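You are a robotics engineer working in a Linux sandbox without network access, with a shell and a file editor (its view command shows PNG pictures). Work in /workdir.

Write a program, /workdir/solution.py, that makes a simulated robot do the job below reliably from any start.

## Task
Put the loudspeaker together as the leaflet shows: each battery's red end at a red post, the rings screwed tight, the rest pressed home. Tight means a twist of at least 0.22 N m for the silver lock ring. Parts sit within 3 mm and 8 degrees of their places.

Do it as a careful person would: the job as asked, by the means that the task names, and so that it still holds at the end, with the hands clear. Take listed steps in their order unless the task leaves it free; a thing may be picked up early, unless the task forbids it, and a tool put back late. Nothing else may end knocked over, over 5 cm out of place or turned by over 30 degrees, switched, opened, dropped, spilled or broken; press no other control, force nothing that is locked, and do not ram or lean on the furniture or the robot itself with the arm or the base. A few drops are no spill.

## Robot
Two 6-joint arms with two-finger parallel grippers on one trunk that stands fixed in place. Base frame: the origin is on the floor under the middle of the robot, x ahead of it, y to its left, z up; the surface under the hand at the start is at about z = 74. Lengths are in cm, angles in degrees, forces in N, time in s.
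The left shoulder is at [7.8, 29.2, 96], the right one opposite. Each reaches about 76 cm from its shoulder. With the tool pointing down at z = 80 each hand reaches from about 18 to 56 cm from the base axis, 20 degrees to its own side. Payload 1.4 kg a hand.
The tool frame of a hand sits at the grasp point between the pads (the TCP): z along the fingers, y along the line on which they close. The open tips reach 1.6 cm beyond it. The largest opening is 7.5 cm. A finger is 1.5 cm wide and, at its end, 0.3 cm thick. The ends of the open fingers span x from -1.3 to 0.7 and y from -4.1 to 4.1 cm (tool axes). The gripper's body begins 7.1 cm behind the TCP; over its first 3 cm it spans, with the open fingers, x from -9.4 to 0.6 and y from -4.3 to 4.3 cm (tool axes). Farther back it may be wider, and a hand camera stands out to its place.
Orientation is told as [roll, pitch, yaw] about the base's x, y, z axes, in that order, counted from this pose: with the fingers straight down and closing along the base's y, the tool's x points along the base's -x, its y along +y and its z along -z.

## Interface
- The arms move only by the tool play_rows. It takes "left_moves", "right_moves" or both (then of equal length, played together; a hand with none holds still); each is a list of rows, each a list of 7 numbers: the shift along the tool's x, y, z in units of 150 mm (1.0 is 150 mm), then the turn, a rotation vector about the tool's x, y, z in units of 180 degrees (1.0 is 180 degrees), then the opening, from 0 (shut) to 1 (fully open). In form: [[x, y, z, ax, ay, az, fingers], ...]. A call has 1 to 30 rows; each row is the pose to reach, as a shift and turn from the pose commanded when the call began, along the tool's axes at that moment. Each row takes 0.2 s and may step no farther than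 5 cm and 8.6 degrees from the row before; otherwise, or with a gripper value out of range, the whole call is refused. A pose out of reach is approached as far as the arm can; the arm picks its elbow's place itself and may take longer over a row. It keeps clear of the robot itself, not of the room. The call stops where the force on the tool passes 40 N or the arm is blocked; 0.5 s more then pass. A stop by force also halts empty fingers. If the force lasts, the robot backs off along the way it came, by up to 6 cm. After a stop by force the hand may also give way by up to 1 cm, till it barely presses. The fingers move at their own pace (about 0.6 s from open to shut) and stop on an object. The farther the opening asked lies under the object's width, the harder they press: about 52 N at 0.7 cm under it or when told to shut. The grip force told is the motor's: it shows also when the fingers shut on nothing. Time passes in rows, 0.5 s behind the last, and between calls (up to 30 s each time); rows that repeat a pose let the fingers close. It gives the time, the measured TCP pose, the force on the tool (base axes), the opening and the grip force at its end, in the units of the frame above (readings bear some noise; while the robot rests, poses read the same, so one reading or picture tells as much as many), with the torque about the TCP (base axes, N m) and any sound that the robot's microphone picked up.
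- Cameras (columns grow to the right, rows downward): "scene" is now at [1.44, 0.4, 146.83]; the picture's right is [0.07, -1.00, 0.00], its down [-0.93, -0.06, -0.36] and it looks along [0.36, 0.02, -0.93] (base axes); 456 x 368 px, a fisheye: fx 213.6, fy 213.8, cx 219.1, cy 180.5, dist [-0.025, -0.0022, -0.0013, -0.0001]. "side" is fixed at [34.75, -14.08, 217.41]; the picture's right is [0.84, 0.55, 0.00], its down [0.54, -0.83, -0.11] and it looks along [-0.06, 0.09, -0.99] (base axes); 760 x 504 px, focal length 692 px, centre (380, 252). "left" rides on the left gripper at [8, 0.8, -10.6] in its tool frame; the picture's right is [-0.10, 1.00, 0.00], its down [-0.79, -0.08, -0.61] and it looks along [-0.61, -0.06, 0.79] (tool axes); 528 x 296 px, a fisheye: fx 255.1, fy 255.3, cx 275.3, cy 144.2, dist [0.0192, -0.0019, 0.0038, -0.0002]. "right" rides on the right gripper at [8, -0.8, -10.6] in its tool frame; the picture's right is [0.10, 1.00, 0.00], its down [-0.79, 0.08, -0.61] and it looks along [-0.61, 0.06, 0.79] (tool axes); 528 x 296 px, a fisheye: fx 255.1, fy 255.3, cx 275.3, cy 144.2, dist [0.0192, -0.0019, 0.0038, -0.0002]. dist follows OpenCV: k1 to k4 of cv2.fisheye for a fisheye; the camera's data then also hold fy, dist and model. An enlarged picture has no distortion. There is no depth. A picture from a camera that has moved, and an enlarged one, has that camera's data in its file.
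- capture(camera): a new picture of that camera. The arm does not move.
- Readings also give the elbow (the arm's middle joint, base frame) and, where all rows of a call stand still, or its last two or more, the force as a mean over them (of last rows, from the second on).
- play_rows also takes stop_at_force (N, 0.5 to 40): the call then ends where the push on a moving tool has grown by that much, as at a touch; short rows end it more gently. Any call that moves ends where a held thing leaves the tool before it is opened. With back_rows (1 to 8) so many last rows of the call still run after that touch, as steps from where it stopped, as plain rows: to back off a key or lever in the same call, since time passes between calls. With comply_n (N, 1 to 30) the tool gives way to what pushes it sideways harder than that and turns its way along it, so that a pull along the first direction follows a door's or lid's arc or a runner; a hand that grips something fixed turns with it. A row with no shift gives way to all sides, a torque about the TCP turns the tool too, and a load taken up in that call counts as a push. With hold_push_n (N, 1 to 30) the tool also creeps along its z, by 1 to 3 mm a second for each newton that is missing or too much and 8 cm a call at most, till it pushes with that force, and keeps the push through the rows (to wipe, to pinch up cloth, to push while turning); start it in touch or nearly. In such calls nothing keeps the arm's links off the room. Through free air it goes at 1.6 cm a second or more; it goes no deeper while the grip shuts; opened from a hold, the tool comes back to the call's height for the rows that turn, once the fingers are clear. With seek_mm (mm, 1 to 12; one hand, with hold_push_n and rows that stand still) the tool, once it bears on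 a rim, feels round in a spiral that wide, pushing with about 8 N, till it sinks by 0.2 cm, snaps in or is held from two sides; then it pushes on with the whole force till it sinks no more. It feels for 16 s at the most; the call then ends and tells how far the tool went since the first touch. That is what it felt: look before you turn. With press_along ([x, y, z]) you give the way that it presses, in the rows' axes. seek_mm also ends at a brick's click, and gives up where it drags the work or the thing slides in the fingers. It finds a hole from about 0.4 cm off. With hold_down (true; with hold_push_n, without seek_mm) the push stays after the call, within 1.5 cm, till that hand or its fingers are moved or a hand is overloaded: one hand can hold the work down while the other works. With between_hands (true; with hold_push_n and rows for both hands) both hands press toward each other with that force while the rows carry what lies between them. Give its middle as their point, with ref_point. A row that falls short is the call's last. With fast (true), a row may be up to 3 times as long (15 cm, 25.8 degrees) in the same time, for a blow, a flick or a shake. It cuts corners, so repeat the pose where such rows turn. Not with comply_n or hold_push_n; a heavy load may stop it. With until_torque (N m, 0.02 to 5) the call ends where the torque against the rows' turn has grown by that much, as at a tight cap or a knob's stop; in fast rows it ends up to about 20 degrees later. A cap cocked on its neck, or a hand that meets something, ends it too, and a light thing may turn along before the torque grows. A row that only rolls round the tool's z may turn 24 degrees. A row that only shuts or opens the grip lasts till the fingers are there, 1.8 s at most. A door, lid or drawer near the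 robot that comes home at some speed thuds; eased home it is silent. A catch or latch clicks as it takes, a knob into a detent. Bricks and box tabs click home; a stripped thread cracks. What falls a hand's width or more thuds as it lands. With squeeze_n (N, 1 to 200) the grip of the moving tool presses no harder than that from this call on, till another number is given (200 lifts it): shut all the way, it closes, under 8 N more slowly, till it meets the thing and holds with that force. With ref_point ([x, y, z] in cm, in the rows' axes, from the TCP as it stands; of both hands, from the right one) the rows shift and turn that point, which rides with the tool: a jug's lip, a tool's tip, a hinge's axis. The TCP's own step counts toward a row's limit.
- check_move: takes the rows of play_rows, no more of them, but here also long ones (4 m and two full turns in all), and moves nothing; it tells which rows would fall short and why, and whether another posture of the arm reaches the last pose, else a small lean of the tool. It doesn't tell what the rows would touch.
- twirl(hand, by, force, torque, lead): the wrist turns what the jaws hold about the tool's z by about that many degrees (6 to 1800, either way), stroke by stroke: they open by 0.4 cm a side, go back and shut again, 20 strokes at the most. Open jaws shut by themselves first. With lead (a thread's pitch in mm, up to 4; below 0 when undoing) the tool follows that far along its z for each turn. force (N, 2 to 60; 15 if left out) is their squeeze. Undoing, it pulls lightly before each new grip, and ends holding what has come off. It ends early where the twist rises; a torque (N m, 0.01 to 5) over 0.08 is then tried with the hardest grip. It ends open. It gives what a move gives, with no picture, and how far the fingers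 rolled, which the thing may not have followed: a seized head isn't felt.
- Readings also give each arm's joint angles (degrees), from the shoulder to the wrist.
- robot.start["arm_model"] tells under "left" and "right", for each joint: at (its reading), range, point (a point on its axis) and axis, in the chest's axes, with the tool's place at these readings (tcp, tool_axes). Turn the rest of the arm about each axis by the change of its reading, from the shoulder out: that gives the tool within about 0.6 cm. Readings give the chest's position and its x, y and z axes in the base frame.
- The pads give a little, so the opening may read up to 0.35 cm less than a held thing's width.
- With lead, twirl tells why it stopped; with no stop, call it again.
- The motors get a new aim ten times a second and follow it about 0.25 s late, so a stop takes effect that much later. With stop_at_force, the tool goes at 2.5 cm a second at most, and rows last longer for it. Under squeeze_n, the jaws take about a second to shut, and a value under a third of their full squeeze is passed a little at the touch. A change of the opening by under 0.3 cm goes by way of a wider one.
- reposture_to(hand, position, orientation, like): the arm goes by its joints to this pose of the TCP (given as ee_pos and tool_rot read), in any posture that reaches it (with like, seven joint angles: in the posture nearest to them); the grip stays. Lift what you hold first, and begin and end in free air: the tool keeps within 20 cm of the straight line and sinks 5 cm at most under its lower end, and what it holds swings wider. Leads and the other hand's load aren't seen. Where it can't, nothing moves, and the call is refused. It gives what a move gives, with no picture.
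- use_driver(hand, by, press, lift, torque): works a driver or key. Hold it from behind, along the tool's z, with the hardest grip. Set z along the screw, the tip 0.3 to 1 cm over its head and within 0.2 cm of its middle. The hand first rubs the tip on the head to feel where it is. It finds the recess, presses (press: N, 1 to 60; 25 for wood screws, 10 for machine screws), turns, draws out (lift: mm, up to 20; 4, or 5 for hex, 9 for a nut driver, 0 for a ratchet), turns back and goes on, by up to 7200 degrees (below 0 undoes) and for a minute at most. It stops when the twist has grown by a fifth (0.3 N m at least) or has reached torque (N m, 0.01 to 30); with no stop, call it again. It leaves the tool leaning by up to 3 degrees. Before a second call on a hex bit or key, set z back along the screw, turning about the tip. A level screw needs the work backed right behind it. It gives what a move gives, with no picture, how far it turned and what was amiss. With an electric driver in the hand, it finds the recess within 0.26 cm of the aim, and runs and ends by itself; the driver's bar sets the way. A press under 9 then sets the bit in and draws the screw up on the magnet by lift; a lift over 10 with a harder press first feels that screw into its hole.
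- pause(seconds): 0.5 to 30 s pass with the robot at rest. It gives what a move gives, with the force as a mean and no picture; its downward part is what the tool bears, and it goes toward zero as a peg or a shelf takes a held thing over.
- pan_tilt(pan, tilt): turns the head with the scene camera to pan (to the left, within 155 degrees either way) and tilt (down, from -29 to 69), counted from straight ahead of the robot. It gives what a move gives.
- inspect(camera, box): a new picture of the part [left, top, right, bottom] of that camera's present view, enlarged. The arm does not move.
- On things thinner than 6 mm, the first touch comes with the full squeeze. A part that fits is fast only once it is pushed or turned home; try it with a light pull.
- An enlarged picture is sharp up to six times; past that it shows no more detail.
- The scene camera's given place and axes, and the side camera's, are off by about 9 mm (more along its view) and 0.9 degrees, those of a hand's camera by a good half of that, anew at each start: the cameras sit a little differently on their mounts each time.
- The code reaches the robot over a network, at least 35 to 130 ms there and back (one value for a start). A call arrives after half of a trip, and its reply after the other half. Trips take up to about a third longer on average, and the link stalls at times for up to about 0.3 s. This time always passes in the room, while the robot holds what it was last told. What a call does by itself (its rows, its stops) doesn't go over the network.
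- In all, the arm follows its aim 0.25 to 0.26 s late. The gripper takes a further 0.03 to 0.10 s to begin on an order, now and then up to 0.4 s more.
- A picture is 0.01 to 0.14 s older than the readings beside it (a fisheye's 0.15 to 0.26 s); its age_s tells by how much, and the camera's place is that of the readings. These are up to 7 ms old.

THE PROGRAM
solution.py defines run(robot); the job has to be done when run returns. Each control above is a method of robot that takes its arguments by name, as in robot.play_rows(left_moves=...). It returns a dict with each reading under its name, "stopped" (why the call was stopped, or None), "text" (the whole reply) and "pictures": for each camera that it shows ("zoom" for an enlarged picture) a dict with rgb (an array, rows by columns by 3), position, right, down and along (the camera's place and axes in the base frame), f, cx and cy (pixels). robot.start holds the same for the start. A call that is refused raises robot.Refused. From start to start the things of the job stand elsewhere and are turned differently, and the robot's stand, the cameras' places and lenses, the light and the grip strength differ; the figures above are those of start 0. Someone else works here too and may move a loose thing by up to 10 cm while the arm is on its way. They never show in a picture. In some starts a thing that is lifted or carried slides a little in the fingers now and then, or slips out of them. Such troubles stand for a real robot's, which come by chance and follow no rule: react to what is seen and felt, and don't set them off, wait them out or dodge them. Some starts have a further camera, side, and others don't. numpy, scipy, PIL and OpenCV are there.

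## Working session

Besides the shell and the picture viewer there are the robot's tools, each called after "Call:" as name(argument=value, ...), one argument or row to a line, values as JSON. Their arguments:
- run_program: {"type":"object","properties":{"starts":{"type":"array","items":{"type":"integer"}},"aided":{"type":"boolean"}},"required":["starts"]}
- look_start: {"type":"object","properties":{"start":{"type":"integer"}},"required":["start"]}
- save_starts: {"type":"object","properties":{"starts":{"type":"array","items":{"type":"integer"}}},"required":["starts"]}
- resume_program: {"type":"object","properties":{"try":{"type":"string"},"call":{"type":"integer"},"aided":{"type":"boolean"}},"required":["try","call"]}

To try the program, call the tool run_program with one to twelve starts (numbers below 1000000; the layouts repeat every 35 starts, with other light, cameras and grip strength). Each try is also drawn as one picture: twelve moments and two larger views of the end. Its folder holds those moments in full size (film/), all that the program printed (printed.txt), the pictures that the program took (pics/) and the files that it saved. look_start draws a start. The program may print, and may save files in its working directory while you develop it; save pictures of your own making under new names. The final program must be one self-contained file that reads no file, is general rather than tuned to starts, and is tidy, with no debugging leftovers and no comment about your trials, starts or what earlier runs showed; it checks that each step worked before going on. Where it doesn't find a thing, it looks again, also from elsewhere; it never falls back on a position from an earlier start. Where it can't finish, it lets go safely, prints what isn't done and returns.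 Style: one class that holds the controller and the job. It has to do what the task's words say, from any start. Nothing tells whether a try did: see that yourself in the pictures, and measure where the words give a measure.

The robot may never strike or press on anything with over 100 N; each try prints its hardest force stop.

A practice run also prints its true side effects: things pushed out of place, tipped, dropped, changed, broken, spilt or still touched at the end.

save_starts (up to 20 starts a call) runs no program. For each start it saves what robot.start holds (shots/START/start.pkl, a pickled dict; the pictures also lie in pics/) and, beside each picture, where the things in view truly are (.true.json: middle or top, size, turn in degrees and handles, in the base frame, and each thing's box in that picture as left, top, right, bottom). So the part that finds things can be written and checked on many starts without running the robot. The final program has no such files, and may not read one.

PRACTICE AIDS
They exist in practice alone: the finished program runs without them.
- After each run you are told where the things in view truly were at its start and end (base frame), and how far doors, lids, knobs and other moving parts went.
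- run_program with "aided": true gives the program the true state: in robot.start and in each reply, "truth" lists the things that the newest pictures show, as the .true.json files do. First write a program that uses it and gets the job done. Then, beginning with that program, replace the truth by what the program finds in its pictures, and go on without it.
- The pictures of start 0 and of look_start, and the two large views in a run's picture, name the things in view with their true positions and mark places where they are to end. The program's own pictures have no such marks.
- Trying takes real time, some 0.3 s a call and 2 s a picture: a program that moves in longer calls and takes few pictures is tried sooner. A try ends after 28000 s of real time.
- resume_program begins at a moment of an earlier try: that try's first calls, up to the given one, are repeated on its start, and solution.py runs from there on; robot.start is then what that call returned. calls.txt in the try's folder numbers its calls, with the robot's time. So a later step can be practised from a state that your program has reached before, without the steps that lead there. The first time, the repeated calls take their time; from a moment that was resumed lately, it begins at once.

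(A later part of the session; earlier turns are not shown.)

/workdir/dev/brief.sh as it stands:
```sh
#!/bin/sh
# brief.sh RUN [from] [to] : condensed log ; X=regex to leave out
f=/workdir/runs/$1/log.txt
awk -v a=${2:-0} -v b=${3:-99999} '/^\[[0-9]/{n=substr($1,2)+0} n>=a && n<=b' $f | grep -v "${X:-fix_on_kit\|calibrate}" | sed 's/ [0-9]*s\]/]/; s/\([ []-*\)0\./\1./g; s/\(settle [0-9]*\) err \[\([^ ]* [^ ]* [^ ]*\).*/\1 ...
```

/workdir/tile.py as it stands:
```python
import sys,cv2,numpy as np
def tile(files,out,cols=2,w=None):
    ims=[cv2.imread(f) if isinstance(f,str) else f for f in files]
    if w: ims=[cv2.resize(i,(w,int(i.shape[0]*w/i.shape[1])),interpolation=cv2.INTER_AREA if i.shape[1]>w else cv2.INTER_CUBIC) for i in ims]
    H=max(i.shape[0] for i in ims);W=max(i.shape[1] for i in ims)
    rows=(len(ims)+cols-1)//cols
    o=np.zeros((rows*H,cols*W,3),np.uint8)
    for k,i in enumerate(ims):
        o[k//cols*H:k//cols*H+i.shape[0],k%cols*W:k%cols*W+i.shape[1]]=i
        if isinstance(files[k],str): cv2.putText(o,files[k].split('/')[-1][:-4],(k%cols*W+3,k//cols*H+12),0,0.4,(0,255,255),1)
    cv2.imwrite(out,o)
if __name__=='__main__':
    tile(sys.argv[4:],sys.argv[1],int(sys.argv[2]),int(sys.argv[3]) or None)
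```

```bash
cd /workdir; cat dev/debug.py | head -170
```

```text
# ======== development only
import time, pickle, os, traceback, zlib, base64
np.set_printoptions(precision=2, suppress=True, linewidth=250)
DBG = Record(n=0, truth=[], t=0, t0=time.time(), calls=0, cpu=time.process_time(), job=None, last={}, keep=False)
LOGF, JLOG = open('log.txt', 'w'), open('joints.txt', 'w')
_print = print
def say(*a):
    s = ' '.join(map(str, a))
    while '  ' in s: s = s.replace('  ', ' ')
    _print(f'[{DBG.calls} {DBG.t:.0f}s]', s.replace('[ ', '[').replace(' ]', ']'), file=LOGF, flush=True)
def print(*a): say('PRINT', *a)
def deg(six): return np.r_[six[:3], np.degrees(six[3:])]
def attitude(T): return f'lean {np.degrees(np.arcsin(-T[2, 0])):.0f} roll {np.degrees(np.arcsin(T[2, 1])):.0f} yaw {wrap(heading(T[:3, 1]) - 90):.0f}'
class Spy:
    def __init__(s, robot):
        s.r = robot; s.Refused = robot.Refused; s.start = dict(robot.start)
        if 'left_ee_pos' not in s.start: s.start.update(s.pause(seconds=.5))
    def __getattr__(s, name):
        def call(**k):
            if time.time() - DBG.t0 > CFG.get('limit', 1e9): say('PRINT time limit'); raise SystemExit
            try: r = getattr(s.r, name)(**k)
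            except s.Refused as e:
                DBG.calls += 1; say('  !! refused', name, str(e)[:200]); raise
            DBG.calls += 1; DBG.t = r.get('t', DBG.t)
            if 'left_ee_pos' in r: DBG.last = r
            if r.get('truth'): DBG.truth = r['truth']
            for line in r['text'].split('\n'):
                if any(w in line for w in ('heard', 'out of reach', 'stopped')): say('  !!', line[:160])
            return r
        return call
def overlay(view, edges_at, pose, tag):
    im = (255 * (view.image[..., ::-1].clip(0, 255) / 255) ** .7).astype(np.uint8).copy()
    im[view.usable < .5] //= 2
    e = moved_edges(edges_at, pose, view.pose[:3, 3]); keep, px, n, w = project_edges(view, e)
    for u in px[::2]: cv2.circle(im, (int(u[0] * 16), int(u[1] * 16)), 8, (0, 0, 255), -1, cv2.LINE_AA, 4)
    cv2.putText(im, tag, (3, 14), 0, .5, (0, 255, 255)); return im
_fit = fit_pose; FITS = [[]]
def fit_pose(view, edges_at, *a, **k):
    r = _fit(view, edges_at, *a, **k)
    if len(FITS) > 1: FITS[-1].append((r, view, edges_at))
    return r
def watch(name, text, before=lambda *a, **k: None, picture=False):
    old = getattr(Assembler, name)
    def new(self, *a, **k):
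        FITS.append([]); b = before(self, *a, **k); line = ''; out = None
        try:
            out = old(self, *a, **k)
            try: line = text(self, b, out, *a, **k)
            except Exception: line = 'LOGERR ' + traceback.format_exc()[-300:]
            return out
        except Setback as e: line = 'X'; raise
        finally:
            fits = FITS.pop()
            if picture and fits:
                r, view, edges_at = max(fits, key=lambda f: f[0].merit); DBG.n += 1
                line = f'#{DBG.n} sup {r.support:.2f} m {r.merit:.2f}/{len(fits)} ' + line
                cv2.imwrite(f'f{DBG.n:03d}.jpg', overlay(view, edges_at, r.pose, f'{DBG.n} c{DBG.calls} {name} {r.support:.2f}'))
            if line: say(name, line)
    setattr(Assembler, name, new)
def world():
    c = DBG.job.case.pose
    return shift(round((c[0, 3] - 2.2) / 5) * 5 + 2.2, round((c[1, 3] - .2) / 5) * 5 + .2, MAT) @ inverse(c)
def truth_of(kind, near):
    c = [t for t in DBG.truth if kind in t['name']]; near = apply(world(), near)
    return min(c, key=lambda t: length(np.array(t['centre']) - near)) if c else None
def true_off(kind, near, point=None):
    t = truth_of(kind, near)
    return f"T {np.array(t['centre']) - apply(world(), near if point is None else point)} tilt {t['tilt']} yaw {t['yaw']}" if t else 'T-'
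def rel(p): return apply(inverse(DBG.job.case.pose), p).round(1)
def fread(arm): return np.array(DBG.last.get(arm.name + '_ft_force')).round(0)
watch('calibrate_mount', lambda s, b, o, arm, op: f'{arm.name} {arm.mount[:3, 3]}', picture=True)
watch('calibrate', lambda s, b, o, arm: f'{arm.name} {arm.errors[:15]} gains {arm.gains}')
watch('fix_on_kit', lambda s, b, o, arm, *a: f'{arm.name} {"" if o else "FAILED"} jump {deg(motion_between((0, 0, 1.5), b, true_tool(arm)))}', lambda s, arm, *a: true_tool(arm), True)
watch('fix_in_hand', lambda s, b, o, arm: f'{arm.held.kind} w {arm.width} change {deg(motion_between(shape_of(arm.held.kind).middle, b, arm.held.grip))}', lambda s, arm: arm.held.grip, True)
watch('fix_on_thing', lambda s, b, o, arm, t, **k: f'{t.kind} change {deg(motion_between(shape_of(t.kind).middle, b, inverse(true_tool(arm)) @ t.pose))} tilt {angle(t.pose[:3, 2], Z):.0f} {true_off(t.kind, middle_of(t))}',
      lambda s, arm, t, **k: inverse(true_tool(arm)) @ t.pose, True)
def _obs(s, b, o, arm, seat):
    t = arm.held; m = shape_of(t.kind).middle; pose = true_tool(arm) @ t.grip
    return f'OFF {deg(motion_between(m, seat, pose))} ' + true_off(t.kind, apply(pose, m), apply(seat, m))
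watch('observe', _obs, picture=True)
watch('settle', lambda s, b, o, arm, goal, *a, **k: f'{o} err {deg(motion_between(a[3] if len(a) > 3 else (0, 0, 1.5), goal, true_tool(arm)))}')
watch('bear', lambda s, b, o, arm, goal, point, force, *a: f'{force:.0f}N {"SWAY" * (len(a) > 1)} h {o:.2f} off {motion_between(point, goal, true_tool(arm))[:2]} F {fread(arm)}')
def _plan(p): return f'{p.arm.name} cost {p.cost:.1f} w {p.width} {"final" if p.final else "STOPOVER"}{" ROUGH" * p.way.grasps.rough} from {rel(middle_of(p.thing))} tilt {angle(p.thing.pose[:3, 2], Z):.0f} pick {attitude(p.thing.pose @ p.spin @ p.grasp)} place {p.place is not None and attitude(p.place @ p.grasp)}'
watch('choose', lambda s, b, o, *a: _plan(o) + f' cpu {time.process_time() - b:.0f}', lambda *a: time.process_time())
watch('pick', lambda s, b, o, plan: 'None' if o is None else _plan(o))
watch('measure_seated', lambda s, b, o, arm, t, seat: f'{t.kind} {np.array(o)} snapped {s.fastened} {true_off(t.kind, apply(seat, shape_of(t.kind).middle))}', picture=True)
watch('put_down', lambda s, b, o, arm, pose: f'done at {rel(pose[:3, 3])} tilt {angle(pose[:3, 2], Z):.0f} {attitude(true_tool(arm))}')
watch('renew_command', lambda s, b, o, arm: f'{arm.name} after {b[1]} moved {arm.joints - b[0]}' * bool(np.abs(arm.joints - b[0]).max() > .3), lambda s, arm: (arm.joints.copy(), arm.unchecked))
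watch('survey', lambda s, b, o, k: f'{k} {[rel(middle_of(t)) for t in s.loose(k)]} cpu {time.process_time() - b:.0f}', lambda *a: time.process_time())
watch('press_plan', lambda s, b, o, *a: f'{o.arm.name} {o.cost:.1f} {attitude(o.tool)}')
watch('screw_plan', lambda s, b, o, *a: f'{o.arm.name} {o.cost:.1f} n {len(o.tools)} {attitude(o.tools[0])} .. {attitude(o.tools[-1])}' if np.isfinite(o.cost) else 'inf')
def _ringT(s, arm): return true_off('ring', apply(true_tool(arm), FINGERTIP), s.case.pose[:3, 3] + [0, 0, 4.75])
watch('turn_ring', lambda s, b, o, arm, tools: f'{len(tools)} twist {o:.2f} F {fread(arm)} M {DBG.last.get(arm.name + "_moment")} ' + _ringT(s, arm))
watch('tighten', lambda s, b, o, arm, tool, c, w: f'{o} wanted {w:.2f}')
def _found(s, b, o, *a, **k):
    out = []
    for t in s.things:
        if not t.seated:
            u = truth_of(t.kind, middle_of(t)); d = length(np.array(u['centre']) - apply(world(), middle_of(t))) if u else 99
            if d > .5 or (t.kind != 'battery' and abs(u['tilt'] - angle(t.pose[:3, 2], Z)) > 8): out.append(f'WRONG {t.kind} {rel(middle_of(t))} d {d:.1f} tilt {angle(t.pose[:3, 2], Z):.0f}/{u and u["tilt"]}')
    return f'missing {[k for k in PARTS if s.missing(k)]} ' + ' | '.join(out) * bool(DBG.truth)
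watch('search_bench', _found)
watch('find_case', lambda s, b, o: f'{s.case.pose[:3, 3]} yaw {heading(s.case.pose[:3, 0]):.1f} gains {s.head.gains}', picture=True)
watch('inspect_speaker', lambda s, b, o: f'{o}')
_aim = Assembler.aim
def aim(self, arm, aims, *a, **k):
    b = arm.joints.copy()
    try: return _aim(self, arm, aims, *a, **k)
    finally: _print(DBG.calls, arm.name[0], traceback.extract_stack(limit=2)[0].name, len(aims), 'from', b, 'first', np.array(aims[0]) - b, 'aim', np.array(aims[-1]) - b, 'got', arm.joints - b, 'F', fread(arm), file=JLOG, flush=True)
Assembler.aim = aim
def dump(job, name):
    state = {k: v for k, v in vars(job).items() if k not in ('robot', 'maps')}
    open(name, 'wb').write(zlib.compress(pickle.dumps((DBG.calls, DBG.n, state))))
_fit_part = Assembler.fit_part
def fit_part(self, kind, seat):
    i = [k for k, (_, s) in enumerate(self.steps) if s is seat][0]
    dump(self, f'state{i}.pkl'); say(f'===== STEP {i} {kind} real {time.time() - DBG.t0:.0f} cpu {time.process_time() - DBG.cpu:.0f}')
    if i >= CFG.get('stop', 99): raise SystemExit
    return _fit_part(self, kind, seat)
Assembler.fit_part = fit_part
CFG = {}
def run(robot):
    spy = Spy(robot)
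    try:
        if 'state' in CFG:
            job = Assembler.__new__(Assembler); DBG.calls, DBG.n, state = pickle.loads(zlib.decompress(base64.b64decode(CFG['state'])))
            vars(job).update(state); job.robot = spy; job.remap(); job.prepare = lambda: None; job.note(spy.start)
        else: job = Assembler(spy)
        DBG.job = job
        CFG.get('main', Assembler.assemble)(job)
    except SystemExit: pass
    except Exception: say('CRASH', traceback.format_exc()); _print('CRASH')
    say(f'END real {time.time() - DBG.t0:.0f} cpu {time.process_time() - DBG.cpu:.0f}')
```

```bash
cd /workdir; python3 tile.py v.png 4 380 runs/023_start26/f210.jpg runs/023_start26/f211.jpg runs/023_start26/f212.jpg runs/023_start26/f247.jpg runs/023_start28/f031.jpg runs/023_start28/f048.jpg runs/023_start28/f049.jpg runs/023_start28/f053.jpg
```

```text
(no output)
```

View /workdir/v.png

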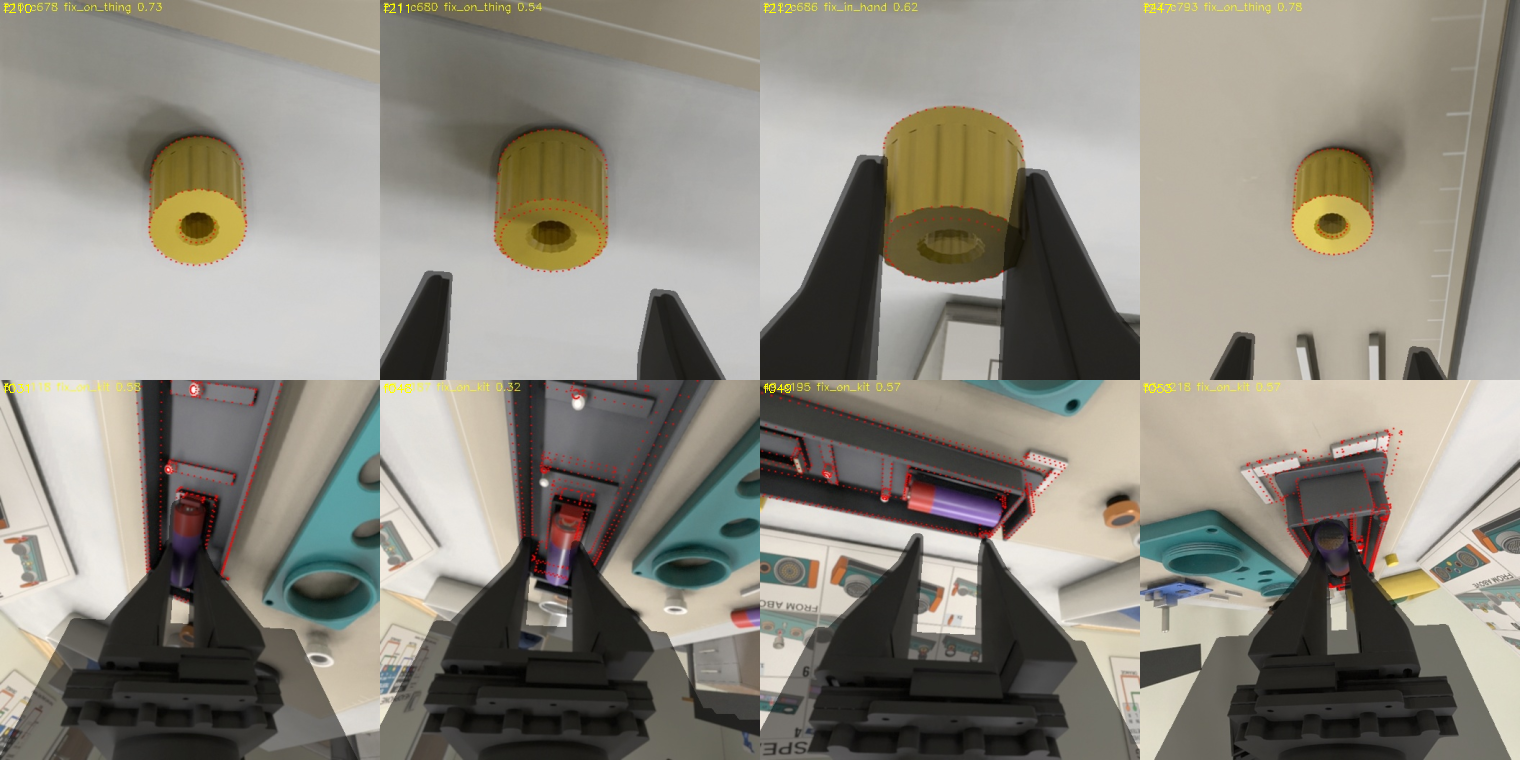

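```bash
cd /workdir; L=""; for d in runs/023_* runs/021_*; do n=$(grep "fix_on_thing.*knob" $d/log.txt | head -1 | sed 's/.*#\([0-9]*\) .*/\1/'); [ -n "$n" ] && { L="$L $d/f$(printf %03d $n).jpg"; echo $d $(grep "fix_on_thing.*knob" $d/log.txt | head -1 | sed 's/change.*\] tilt/tilt/' | cut -c1-90); }; done; python3 tile.py v.png 7 220 $L; python3 tile.py v2.png 2 700 runs/023_start28/f049.jpg runs/023_start28/f053.jpg
```

```text
runs/023_start21 [856 1428s] fix_on_thing #239 sup 0.83 m 0.83/14 knob tilt 0 T-
runs/023_start22 [603 1077s] fix_on_thing #182 sup 0.81 m 0.79/26 knob tilt 1 T-
runs/023_start23 [734 1318s] fix_on_thing #199 sup 0.82 m 0.82/26 knob tilt 0 T-
runs/023_start24 [633 1051s] fix_on_thing #182 sup 0.70 m 0.70/38 knob tilt 1 T-
runs/023_start25 [744 1300s] fix_on_thing #208 sup 0.84 m 0.84/14 knob tilt 1 T-
runs/023_start26 [678 1110s] fix_on_thing #210 sup 0.73 m 0.72/38 knob tilt 0 T-
runs/023_start27 [743 1294s] fix_on_thing #228 sup 0.81 m 0.81/14 knob tilt 0 T-
runs/023_start28 [1038 1768s] fix_on_thing #279 sup 0.90 m 0.90/22 knob tilt 1 T-
runs/023_start29 [779 1391s] fix_on_thing #220 sup 0.79 m 0.79/33 knob tilt 91 T-
runs/023_start30 [1098 1777s] fix_on_thing #293 sup 0.84 m 0.84/26 knob tilt 1 T-
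runs/023_start31 [777 1380s] fix_on_thing #226 sup 0.80 m 0.80/14 knob tilt 0 T-
runs/021_start36 [1289 2318s] fix_on_thing #348 sup 0.86 m 0.86/5 knob tilt 0 yaw -173.0
runs/021_start40 [676 1333s] fix_on_thing #198 sup 0.75 m 0.74/39 knob tilt 0 yaw 48.0
runs/021_start43 [770 1409s] fix_on_thing #214 sup 0.85 m 0.85/14 knob tilt 0 yaw 89.0
runs/021_start44 [703 1379s] fix_on_thing #210 sup 0.85 m 0.85/33 knob tilt 0 yaw 117.0
runs/021_start48 [726 1271s] fix_on_thing #216 sup 0.83 m 0.83/20 knob tilt 0 yaw 2.0
runs/021_start49 [695 1358s] fix_on_thing #212 sup 0.78 m 0.78/26 knob tilt 0 yaw -176.0
runs/021_start51 [945 1736s] fix_on_thing #250 sup 0.85 m 0.85/21 knob tilt 90 yaw -177.0
```

View /workdir/v.png

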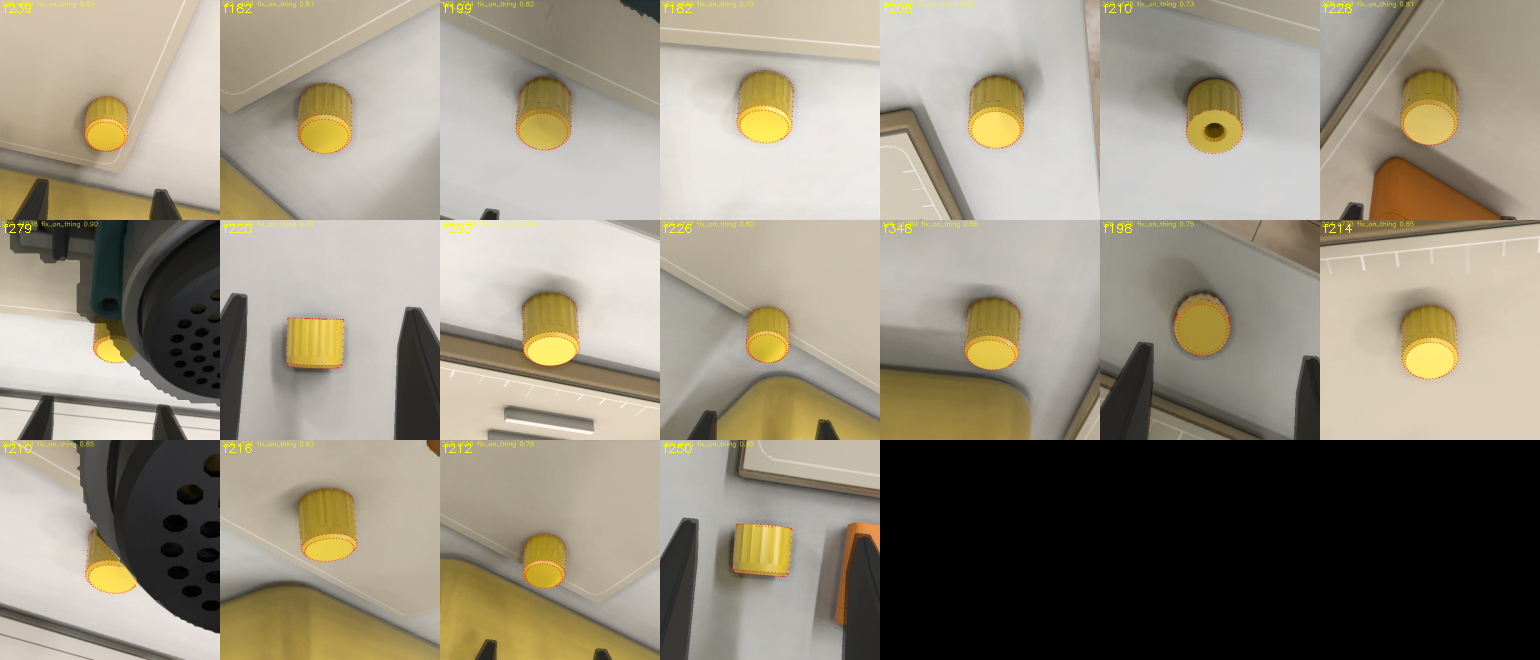

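View /workdir/v2.png

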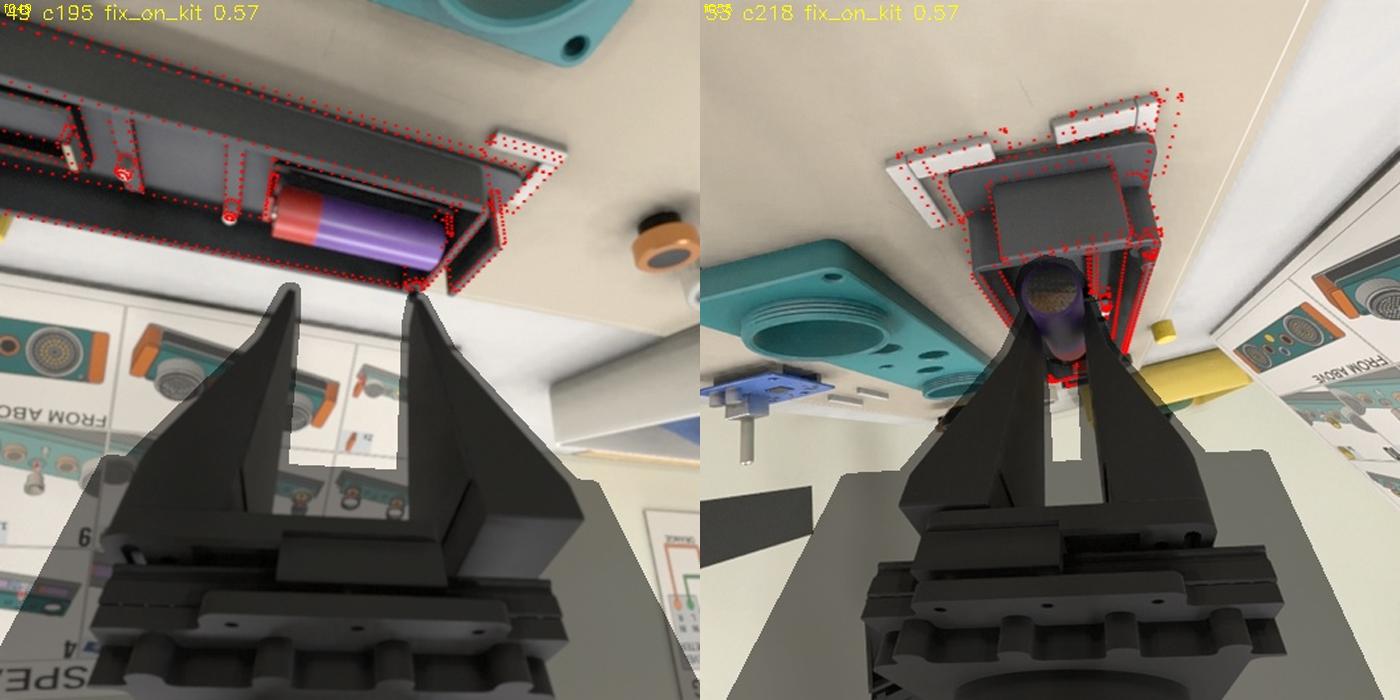

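```bash
cd /workdir; W=150 X='calibrate_m' sh dev/brief.sh 023_start28 0 90 | grep -v "settle" | head -60; grep "fix_on_kit" runs/023_start28/log.txt | awk '{printf "%s%s:%s ", $1,$4,$6}' | cut -c1-1500; grep STEP runs/023_start28/log.txt | head -5
```

```text
[8] find_case #1 sup .86 m .86/4 [55.86 -9.69 75.1] yaw -.6 gains [1.13 1.11 1.12]
[11] search_bench missing [] 
[15] fix_on_kit #3 sup .81 m .80/5 left jump [-1.34 .74 -.47 -.18 1.25 1.3]
[17] fix_on_kit #4 sup .82 m .80/5 left jump [.12 .32 .08 .42 .25 .73]
[19] fix_on_kit #5 sup .81 m .80/1 left jump [-.21 .02 -.04 -.13 .48 -.27]
[20] calibrate left [-.44 .1 .24 1.49 -.12 2.56 . .02 .07 .24 .35 .03 -.41 .94 .02] gains [1.45 1.43 1.47]
[24] fix_on_kit #7 sup .72 m .72/11 right jump [-1.57 -.36 -.55 -.7 2.66 1.16]
[26] fix_on_kit #8 sup .78 m .77/11 right jump [-.03 . -.01 .76 -.41 .09]
[28] fix_on_kit #9 sup .73 m .72/11 right jump [-.01 -.13 .18 .06 .3 -.29]
[29] calibrate right [-.19 .1 .13 1.87 1.42 .81 . -.01 .03 .21 -.11 .1 -.61 -.14 -.03] gains [1.42 1.38 1.39]
[31] fix_on_thing #10 sup .97 m .95/2 bumper change [-.26 .35 .06 -1.95 .77 .77] tilt 0 T-
[33] fix_on_thing #11 sup .96 m .81/1 bumper change [-.05 .04 .01 -.05 -.12 -.09] tilt 0 T-
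[44] fix_in_hand #12 sup .76 m .75/1 bumper w 5.71 change [.11 -. -.08 .05 .46 .01]
[44] pick right cost 12.4 w 5.8 STOPOVER from [10.7 10.3 .6] tilt 0 pick lean 48 roll 0 yaw 9 place False
[45] renew_command right after 18 moved [.05 -.14 -1.11 .57 -. .1]
[47] bear 0N h .40 off [-.17 -.1] F [1. 1. 4.]
[48] bear 0N h .00 off [-.13 .02] F [-2. . 7.]
[49] bear 0N h .00 off [-.04 .12] F [-2. . 8.]
[50] bear 2N h -.01 off [-.06 .01] F [-2. 1. 10.]
[55] fix_on_thing #13 sup .81 m .81/17 bumper change [-.09 -.03 .04 1.49 .96 .46] tilt 1 T-
[55] put_down done at [-18.5 -35.5 -1.1] tilt 0 lean 49 roll 1 yaw 30
[55] ===== STEP 0 battery real 294 cpu 39
[55] choose right cost 17.9 w 1.8 final from [-23.3 -13.4 -.] tilt 94 pick lean -15 roll -19 yaw 80 place lean -12 roll 10 yaw -91 cpu 1
[57] fix_on_thing #14 sup .74 m .74/51 battery change [.13 .04 .12 -4.38 -4.42 -.91] tilt 90 T-
[60] fix_on_thing #15 sup .73 m .72/8 battery change [-.04 .04 .08 -.85 -.47 -.34] tilt 90 T-
[72] fix_in_hand #16 sup .78 m .77/5 battery w 1.7 change [-.27 .01 .09 -.54 -.34 -.28]
[72] pick right cost 18.7 w 1.8 final from [-23.3 -13.5 -.1] tilt 90 pick lean 6 roll 5 yaw -100 place lean 6 roll -20 yaw 89
[76] fix_on_kit #17 sup .65 m .58/11 right jump [.05 .03 .71 .13 1.26 -.13]
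[76] observe #18 sup .80 m .80/1 OFF [-.23 -.05 2.91 -.2 2.38 -.69] T-
[83] fix_on_kit #19 sup .62 m .54/11 right jump [-.03 -.39 -.07 -.18 -.3 .16]
[83] observe #20 sup .78 m .78/1 OFF [.21 -.4 2.19 .04 .66 .12] T-
[90] fix_on_kit #21 sup .66 m .64/11 right jump [-.05 -.08 -.01 .02 -.26 .14]
[90] observe #22 sup .77 m .76/1 OFF [.16 .09 2.05 2.18 .86 .04] T-
[15#3:0.81 [17#4:0.82 [19#5:0.81 [24#7:0.72 [26#8:0.78 [28#9:0.73 [76#17:0.65 [83#19:0.62 [90#21:0.66 [97#23:0.74 [101#25:0.73 [108#27:0.63 [112#29:0.71 [118#31:0.58 [155#38:0.81 [162#40:0.81 [169#42:0.80 [176#44:0.78 [184#46:0.77 [187#48:0.32 [195#49:0.57 [218#53:0.57 [251#59:0.70 [259#61:0.71 [266#63:0.72 [269#65:0.73 [277#67:0.73 [280#69:0.76 [284#71:0.73 [297#72:0.71 [317#77:0.71 [324#79:0.72 [330#81:0.74 [332#83:0.74 [340#85:0.75 [343#87:0.73 [348#89:0.66 [362#90:0.67 [376#96:0.71 [385#99:0.68 [391#101:0.69 [398#104:0.73 [400#107:0.73 [408#109:0.71 [411#111:0.72 [434#117:0.68 [441#119:0.70 [447#121:0.71 [459#124:0.71 [462#126:0.60 [465#128:0.65 [471#129:0.71 [485#134:0.80 [492#136:0.78 [499#138:0.80 [506#140:0.80 [509#142:0.79 [525#147:0.72 [532#149:0.73 [538#151:0.72 [542#153:0.74 [545#155:0.74 [560#160:0.81 [567#162:0.81 [572#164:0.80 [581#166:0.81 [584#168:0.81 [589#170:0.72 [592#171:0.73 [641#172:0.74 [663#177:0.74 [667#179:0.74 [674#181:0.73 [681#183:0.74 [687#185:0.75 [690#187:0.73 [694#189:0.74 [697#190:0.73 [734#191:0.74 [753#196:0.74 [757#198:0.76 [763#200:0.75 [766#202:0.73 [770#204:0.77 [777#205:0.76 [815#214:0.73 [818#216:0.72 [825#218:0.72 [832#220:0.72 [837#222:0.73 [840#224:0.72 [844#226:0.74 [849#227:0.73 [865#232:0.76 [869#234:0.75 [872#236:0.74 [884#238:0.76 [897#243:0.71 [904#245:0.70 [911#247:0.69 [915#249:0.71 [925#251:0.69 [932#253:0.69 [939#255:0.69 [942#257:0.70 [946#259:0.76 [956#260:0.75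 [1004#269:0.74 [1011#271:0.74 [1018#273:0.74 [1025#275:0.7
[55 124s] ===== STEP 0 battery real 294 cpu 39
[298 509s] ===== STEP 1 battery real 1128 cpu 78
[363 606s] ===== STEP 2 board real 1326 cpu 85
[412 675s] ===== STEP 3 baffle real 1467 cpu 95
[471 758s] ===== STEP 4 woofer real 1643 cpu 104
```

```bash
cd /workdir; d=runs/023_start28; python3 tile.py v.png 3 480 $d/f017.jpg $d/f044.jpg $d/f046.jpg $d/f048.jpg $d/f059.jpg $d/f072.jpg; awk '$1>=176 && $1<=187' $d/joints.txt | sed 's/  */ /g' | cut -c1-200
```

```text
177 r drive 4 from [ 26.72 61.38 -33.58 -51.27 17.81 60.59] first [-0.02 1.4 0.07 -0.52 0.12 -0.04] aim [-0.02 1.82 0.07 -0.52 0.12 -0.04] got [-0.03 0.13 -0.04 -0.15 0.09 0.01] F [-6. -3. 3.]
178 r bear 3 from [ 26.69 61.51 -33.62 -51.42 17.9 60.6 ] first [ 0.46 2.03 -1.3 0.43 -1.41 0.06] aim [ 0.91 2.36 -2.7 1.21 -2.84 0.17] got [ 0.44 0.8 -1.3 0.2 -1.79 -0. ] F [-12. -6. 0.]
179 r bear 3 from [ 27.13 62.3 -34.92 -51.22 16.11 60.6 ] first [ 0.47 1.47 -1.35 0.94 -1.04 0.18] aim [ 0.46 1.37 -1.3 0.86 -1.03 0.19] got [ 0.01 0.37 -0.8 0.61 -0.1 0.1 ] F [-12. -6. -0.]
180 r bear 3 from [ 27.14 62.67 -35.72 -50.61 16.01 60.7 ] first [ 0.44 1.53 0.46 0.68 -1.01 -0.15] aim [ 0.43 2.06 1.43 1.11 -1.09 -0.39] got [ 0.25 0.58 -0.08 0.18 -0.22 -0.1 ] F [2. 0. 4.]
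181 r bear 3 from [ 27.39 63.25 -35.8 -50.43 15.8 60.61] first [ 0.04 1.52 1.62 0.7 -0.83 -0.21] aim [-0.11 1.55 1.72 0.48 -0.78 -0.12] got [-0.13 0.03 0.11 -0.25 -0.01 -0.01] F [6. 2. 4.]
182 r bear 26 from [ 27.26 63.29 -35.69 -50.68 15.79 60.6 ] first [ 0.02 1.06 1.39 -0.12 -0.87 0.14] aim [ 0.22 0.72 1.3 0.25 -0.66 0.08] got [ 0.16 -0.09 0.2 -0.3 -0.08 -0.1 ] F [-2. -2. 2.]
186 r drive 5 from [ 27.26 63.1 -35.52 -52.32 15.29 60.6 ] first [ 0.29 -2.34 1.09 0.6 0.12 -0.64] aim [ 0.48 -4.67 1.37 2.61 -0.6 -0.83] got [ 0.16 -2.13 0.51 1.62 -0.38 -0.01] F [10. 4. -3.]
```

View /workdir/v.png

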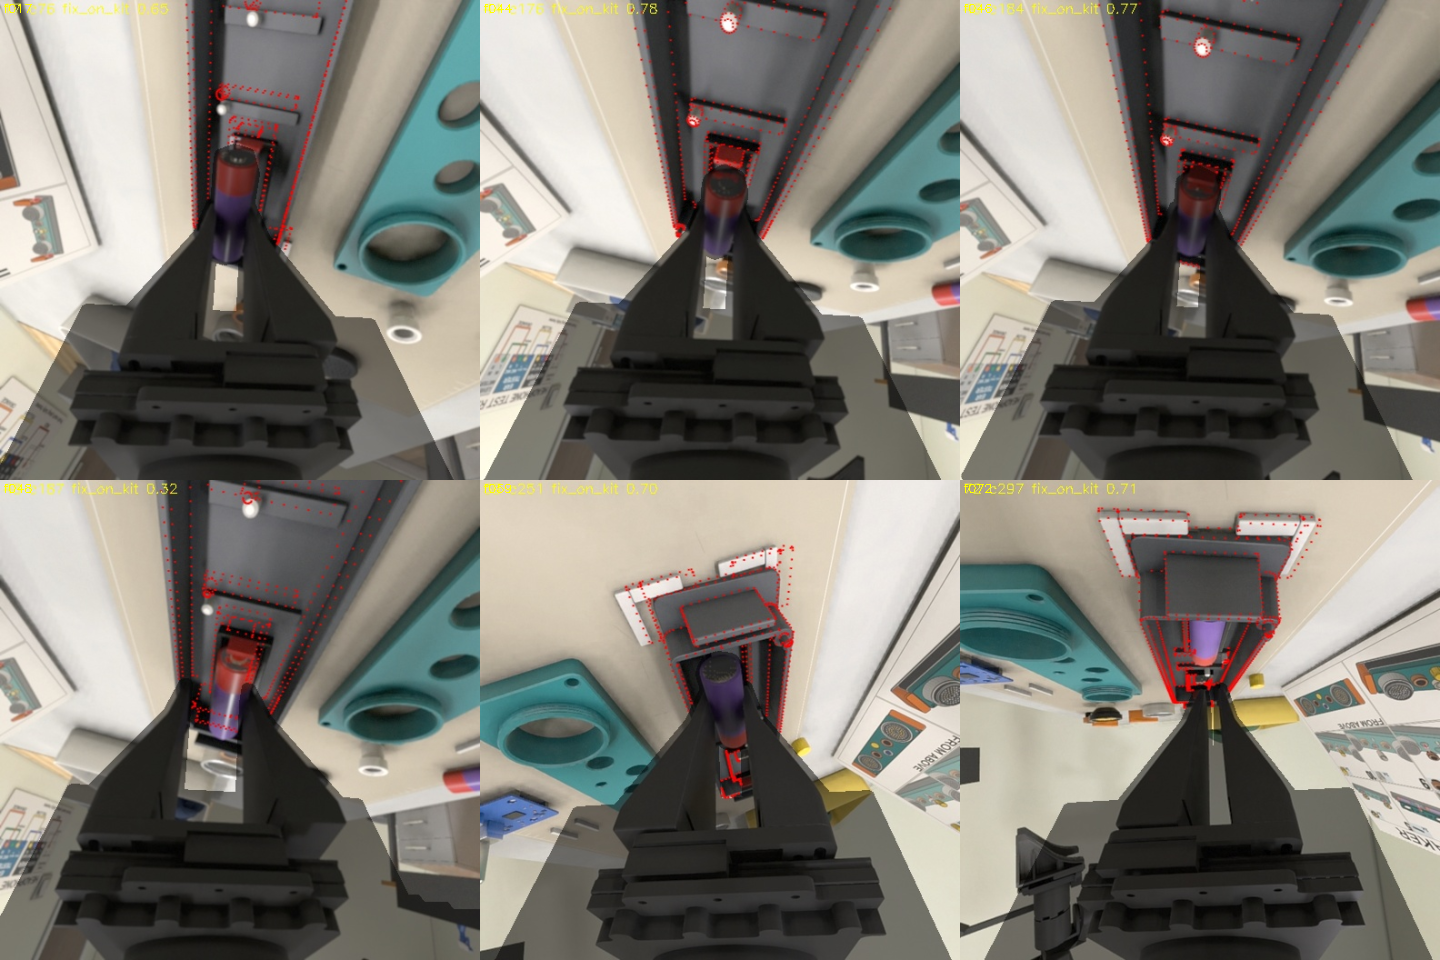

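```bash
cd /workdir; cat dev/t8.py; cat src/25_gripper.py | sed -n 1,90p; ls runs | tail -30; grep "find_case\|calibrate \|search_bench" runs/023_start20/log.txt | head -6 | cut -c1-200; ls runs/023_start20/pics | head -20
```

```text
exec(open('dev/inhand.py').read())
def job_at(run,i):
    job=Assembler.__new__(Assembler); vars(job).update(state(run,i)); [setattr(a,'mishaps',[]) for a in job.arms]; job.twists=[]; job.touched=False; job.remap(); return job
def show(job,th):
    job.remap(without=th)
    for arm in job.arms:
        g=grasps_of(th.kind); c,p=job.stances(arm,th.kind,th.pose,g,1.2); k=(c+g.costs).argmin()
        r=rough_grasps(arm,th); rc=job.stances(arm,th.kind,th.pose,r,1.2)[0] if len(r.tools) else np.array([np.inf])
        print(' ',arm.name,f'{c[k]:.1f}',attitude(p[k]@g.tools[k]),'rough',len(r.tools),f'{rc.min():.1f}','base',arm.errors[BASE],'e3',arm.errors[2].round(1))
if __name__=='__main__' and len(sys.argv)>3:
    job=job_at(sys.argv[1],int(sys.argv[2]))
    for th in job.loose(sys.argv[3]): print(middle_of(th),job.case.pose[:3,3],job.ground[cells_of(middle_of(th))]); show(job,th)


# ---------------------------------------------------------------- the gripper's shape

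FINGER_OUTLINE = np.array([(0.65, 2.03, -4.21), (0.64, 0.755, -1.14), (0.62, 0.283, 1.55), (0.62, 0.13, 1.62),
                           (0.54, 0.01, 1.616), (-0.47, 0.006, 1.593), (-1.745, 0.007, 0.18), (-4.4, 0.185, -2.75)])
FINGER_SECTIONS = [(1.62, -0.47, 0.63, 0.3), (-1.14, -2.95, 0.65, 0.76), (-5.6, -7.0, 0.7, 2.65)]


def finger_edges(opening):
    """Edge samples of the fingers' outline as the hand's camera sees it."""
    points, tangents = [], []
    for side in (1, -1):
        corners = (FINGER_OUTLINE + [0, opening / 2, 0]) * [1, side, 1]
        for a, b in zip(corners, corners[1:]):
            count = int(length(b - a) / 0.12) + 2
            points.append(a + (np.arange(count)[:, None] + 0.5) / count * (b - a))
            tangents.append(np.tile(unit(b - a), (count, 1)))
    points = np.vstack(points)
    return points, np.vstack(tangents), np.full(len(points), 0.12), np.zeros((len(points), 3), np.float32)


def box_corners(xs, ys, zs):
    return np.array([(x, y, z) for x in xs for y in ys for z in zs], float)


def gripper_pieces(opening):
    """Convex pieces, as corners in the tool frame: two tips, two finger roots and the slide."""
    pieces = []
    for sections in zip(FINGER_SECTIONS, FINGER_SECTIONS[1:]):
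        for side in (1, -1):
            pieces.append(np.vstack([box_corners((back, front), side * (opening / 2 + np.array([0, thick])), [z])
                                     for z, back, front, thick in sections]))
    half = max(4.6, opening / 2 + 2.8)
    return pieces + [box_corners((-9.4, 0.9), (-half, half), (-5.5, -9.5))]


def mask_convex(view, pieces, margin):
    """Marks what convex pieces cover, and `margin` pixels round them, as unusable."""
    for corners in pieces:
        hull = cv2.convexHull(project(view, corners).clip(-9000, 9000).astype(np.int32))
        cv2.fillConvexPoly(view.usable, hull, 0)
        cv2.polylines(view.usable, [hull], True, 0, 2 * margin + 1)


HAND_CORNERS = np.vstack([box_corners((6.6, 9.4), (-2.1, 2.1), (-9.2, -12.2)), gripper_pieces(6.0)[-1],
                          box_corners((-8, -0.5), (-3.5, 3.5), [-21]), box_corners([0], (-4, 4), [1.6])])
CAMERA_BODY = box_corners((-0.85, 0, 0.85), (-0.85, 0.85), (-1.8, -0.85, 0.1))


def filled(corners, gap):
    """Points on the sides of a box with eight corners, about `gap` apart."""
    grid = corners.reshape(2, 2, 2, 3)
    counts = [int(np.linalg.norm(np.diff(grid, axis=k), axis=-1).max() / gap) + 2 for k in range(3)]
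    blends = [np.c_[np.linspace(1, 0, n), np.linspace(0, 1, n)] for n in counts]
    points = np.einsum('ai,bj,ck,ijkd->abcd', *blends, grid)
    side = np.ones(counts, bool)
    side[1:-1, 1:-1, 1:-1] = False
    return points[side]


@lru_cache(None)
def gripper_points(narrow, wide):
    """Points on the fingertips and on the rest of the hand while the jaws move between two openings."""
    tips, rest = [], [filled(gripper_pieces(wide)[-1], 2.0), filled(box_corners((-8, -0.5), (-3.5, 3.5), (-10, -21)), 3.6),
                      np.linspace((1, 0, -11.2), (6.5, 0, -11.2), 6)]
    for side in (1, -1):
        for z in np.arange(1.62, -5.6, -0.3):
            back, front, thick = (np.interp(-z, *np.array(FINGER_SECTIONS).T[[0, k]] * [[-1], [1]]) for k in (1, 2, 3))
            xs = np.linspace(back, front, 4 if z > 1.5 else 3)
            if z > -1.2:
                tips += [(x, side * (wide / 2 + thick), z) for x in xs]
                tips += [(x, side * narrow / 2, z) for x in (xs if z > 1.5 else (back, front))]
            elif round(z / 0.3) % 2:
                rest.append([(x, side * y, z) for x in xs for y in (narrow / 2, wide / 2 + thick)])
    return np.array(tips), np.vstack(rest)


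def hand_points(arm, narrow, wide):
    """The gripper's points, with those of this arm's camera added to the rest."""
    tips, rest = gripper_points(round(narrow, 1), round(wide, 1))
    return tips, np.vstack([rest, apply(arm.mount, CAMERA_BODY)])


def depth_in_finger(points):
    """How far points lie inside the outline of a finger's face."""
    x, z = points[..., 0], points[..., 2]
    return np.minimum(np.minimum(0.63 - x, 1.6 - z), 0.744 * (x + 0.47) + 0.668 * (1.6 - z))
019_start6
019_start7
020_start2
021_start36
021_start37
021_start38
021_start39
021_start40
021_start42
021_start43
021_start44
021_start47
021_start48
021_start49
021_start51
022_start12
022_start4
022_start7
023_start20
023_start21
023_start22
023_start23
023_start24
023_start25
023_start26
023_start27
023_start28
023_start29
023_start30
023_start31
[8 11s] find_case #1 sup 0.86 m 0.85/4 [42.32 10.93 75.1] yaw -0.1 gains [1.05 1. 1.07]
[11 11s] search_bench missing [] 
[20 63s] calibrate left [0.15 -0.23 -0.11 -1.02 -0.18 1.06 0. -0.01 -0.04 -0. 0.47 0.08 -0.52 0.83 0.08] gains [1.46 1.33 1.32]
[29 84s] calibrate right [0.04 0.06 -0.04 0.89 -0.91 -2.85 0. 0.01 -0.04 0.34 0.55 0.04 0.18 0.7 0.06] gains [0.98 0.95 1.02]
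[248 395s] search_bench missing [] 
[258 430s] search_bench missing [] 
000_left.json
000_left.png
000_right.json
000_right.png
000_scene.json
000_scene.png
000_side.json
000_side.png
007_scene.json
007_scene.png
008_zoom.json
008_zoom.png
009_zoom.json
009_zoom.png
010_zoom.json
010_zoom.png
011_zoom.json
011_zoom.png
012_zoom.json
012_zoom.png
```

```bash
cd /workdir; d=runs/023_start20; python3 tile.py v.png 3 500 $d/pics/000_scene.png $d/pics/010_zoom.png $d/pics/000_side.png; head -c 2500 runs/022_start12/log.txt; grep -n "search_with\|search_bench" $d/log.txt | sed -n 4,30p | awk '{printf "%s %s%s|", $1,$5,$6}'
```

```text
[6 62s] END real 179 cpu 3
169:[268 ['woofer']|170:[268 ['ring']|177:[279 []|193:[310 ['woofer']|194:[310 ['ring']|200:[321 ['woofer']|201:[321 ['woofer']|207:[336 []|213:[346 ['woofer']|214:[346 ['woofer']|220:[361 ['woofer']|221:[361 ['woofer']|227:[375 ['woofer']|228:[375 ['woofer']|234:[390 ['woofer']|235:[390 ['woofer']|241:[405 ['woofer']|242:[405 ['woofer']|246:[431 []|
```

View /workdir/v.png

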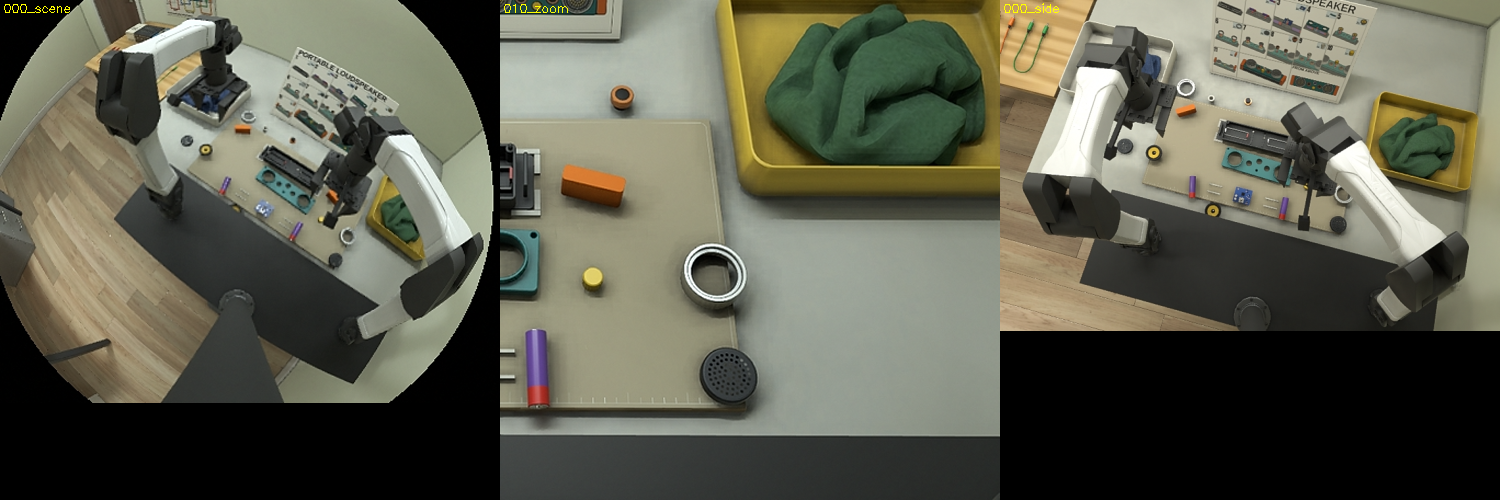

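```bash
cd /workdir; export OMP_NUM_THREADS=1 OPENBLAS_NUM_THREADS=1; ls runs/022_start*/ | head -40; ls -t dev | head -30; cat dev/t25.py | head -40; cat dev/inhand.py | head -30
```

```text
runs/022_start12/:
body.pkl
calls.txt
film
film.png
joints.txt
log.txt
pics
printed.txt
solution.py

runs/022_start4/:
body.pkl
calls.txt
film
film.png
joints.txt
log.txt
pics
printed.txt
solution.py

runs/022_start7/:
body.pkl
calls.txt
film
film.png
joints.txt
log.txt
pics
printed.txt
solution.py
cfg.py
old
mock.py
t8.py
t26.py
t25.py
t24.py
bodyD.pkl
t23.py
cfg_body.py
t22.py
lowers.py
t21.py
t20.py
desc.py
cfg_g.py
debug.py
endon.py
flip3.py
flip2.py
flipset.py
snaps.py
elbow.py
e9.py
e8.py
e7.py
t5.py
e6.py
e5.py
e4.py
exec(open('dev/t8.py').read().split("if __name__")[0])
print(body_clearances('left',forward('left',np.array([[5.2,-32.4,51.8,-49.8,1.8,-.8]]))).T)
for run in sys.argv[1:]:
    job=job_at(run,0); out=[]
    for th in job.things:
        if th.seated: continue
        m=middle_of(th)
        if m[0]>29 and np.hypot(m[0]-6,30-abs(m[1]))<56: continue
        t=time.time(); job.remap(without=th); g=grasps_of(th.kind)
        sq=min((job.stances(arm,th.kind,th.pose,g,1.2)[0]).min() for arm in job.arms)
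        if sq>7:
            t=time.time(); p=job.best_plan(th,[rough_way(a,th) for a in job.arms])
            out.append(f'{th.kind} {m[:2].round(0)} sq {sq:.0f} rough {p.cost-7:.0f} '+(attitude(th.pose@p.spin@p.grasp) if p.cost<999 else '')+f' {time.time()-t:.0f}s')
    print(run,int(run.split('start')[1])%35,' | '.join(out),flush=True)
exec(open('dev/off.py').read())
import zlib
def state(run,i):
    return pickle.loads(zlib.decompress(open(f'runs/{run}/state{i}.pkl','rb').read()))[2]
def shots(run,word,kind):
    calls=[int(l.split()[0]) for l in open(f'runs/{run}/calls.txt') if 'inspect' in l]; files=sorted(glob.glob(f'runs/{run}/pics/*_zoom.json'),key=lambda f:int(f.split('/')[-1].split('_')[0]))
    F=dict(zip(calls,files)); st=state(run,1); hand=None
    for l in open(f'runs/{run}/log.txt'):
        if '] choose ' in l: hand=l.split()[3]
        if word in l and f' {kind} ' in l and int(l.split()[0][1:]) in F:
            f=F[int(l.split()[0][1:])]; p=json.load(open(f)); p['rgb']=cv2.imread(f[:-4]+'png')[...,::-1]
            arm=st['arms'][hand=='right']; v=seen_from(view_of(p),arm.mount); v.image*=arm.gains
            w=float(l.split(' w ')[1].split()[0]); mask_convex(v,gripper_pieces(w),3); yield v,l
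def compare(kind,models,guesses,runs):
    S=[build_shape(m,.1) for m in models]; ims=[]
    for run in runs:
        for v,l in shots(run,'fix_in_hand',kind):
            E=edge_source([(S[0],np.eye(4))],backdrop=AIR); m=S[0].middle
            st=search_pose(v,E,guesses,m,S[0].radius,2.0,.06)[:4]
            f0=max((best_fit(v,E,[p],covariance(1,10),.2,m,p) for p in st),key=lambda f:f.support); out=f'{run[4:]} {apply(f0.pose,m)}'
            sight=unit(apply(f0.pose,m)-v.pose[:3,3])
            for s in S:
                E=edge_source([(s,np.eye(4))],backdrop=AIR); f=best_fit(v,E,[f0.pose],covariance(1,10),.15,m,f0.pose,.99)
                d=apply(f.pose,m)-apply(f0.pose,m); out+=f' | {f.support:.2f} far {d@sight:.2f} side {length(d-sight*(d@sight)):.2f}'
            print(out); ims.append(draw(v,[(E,f.pose)],1))
    return ims
```

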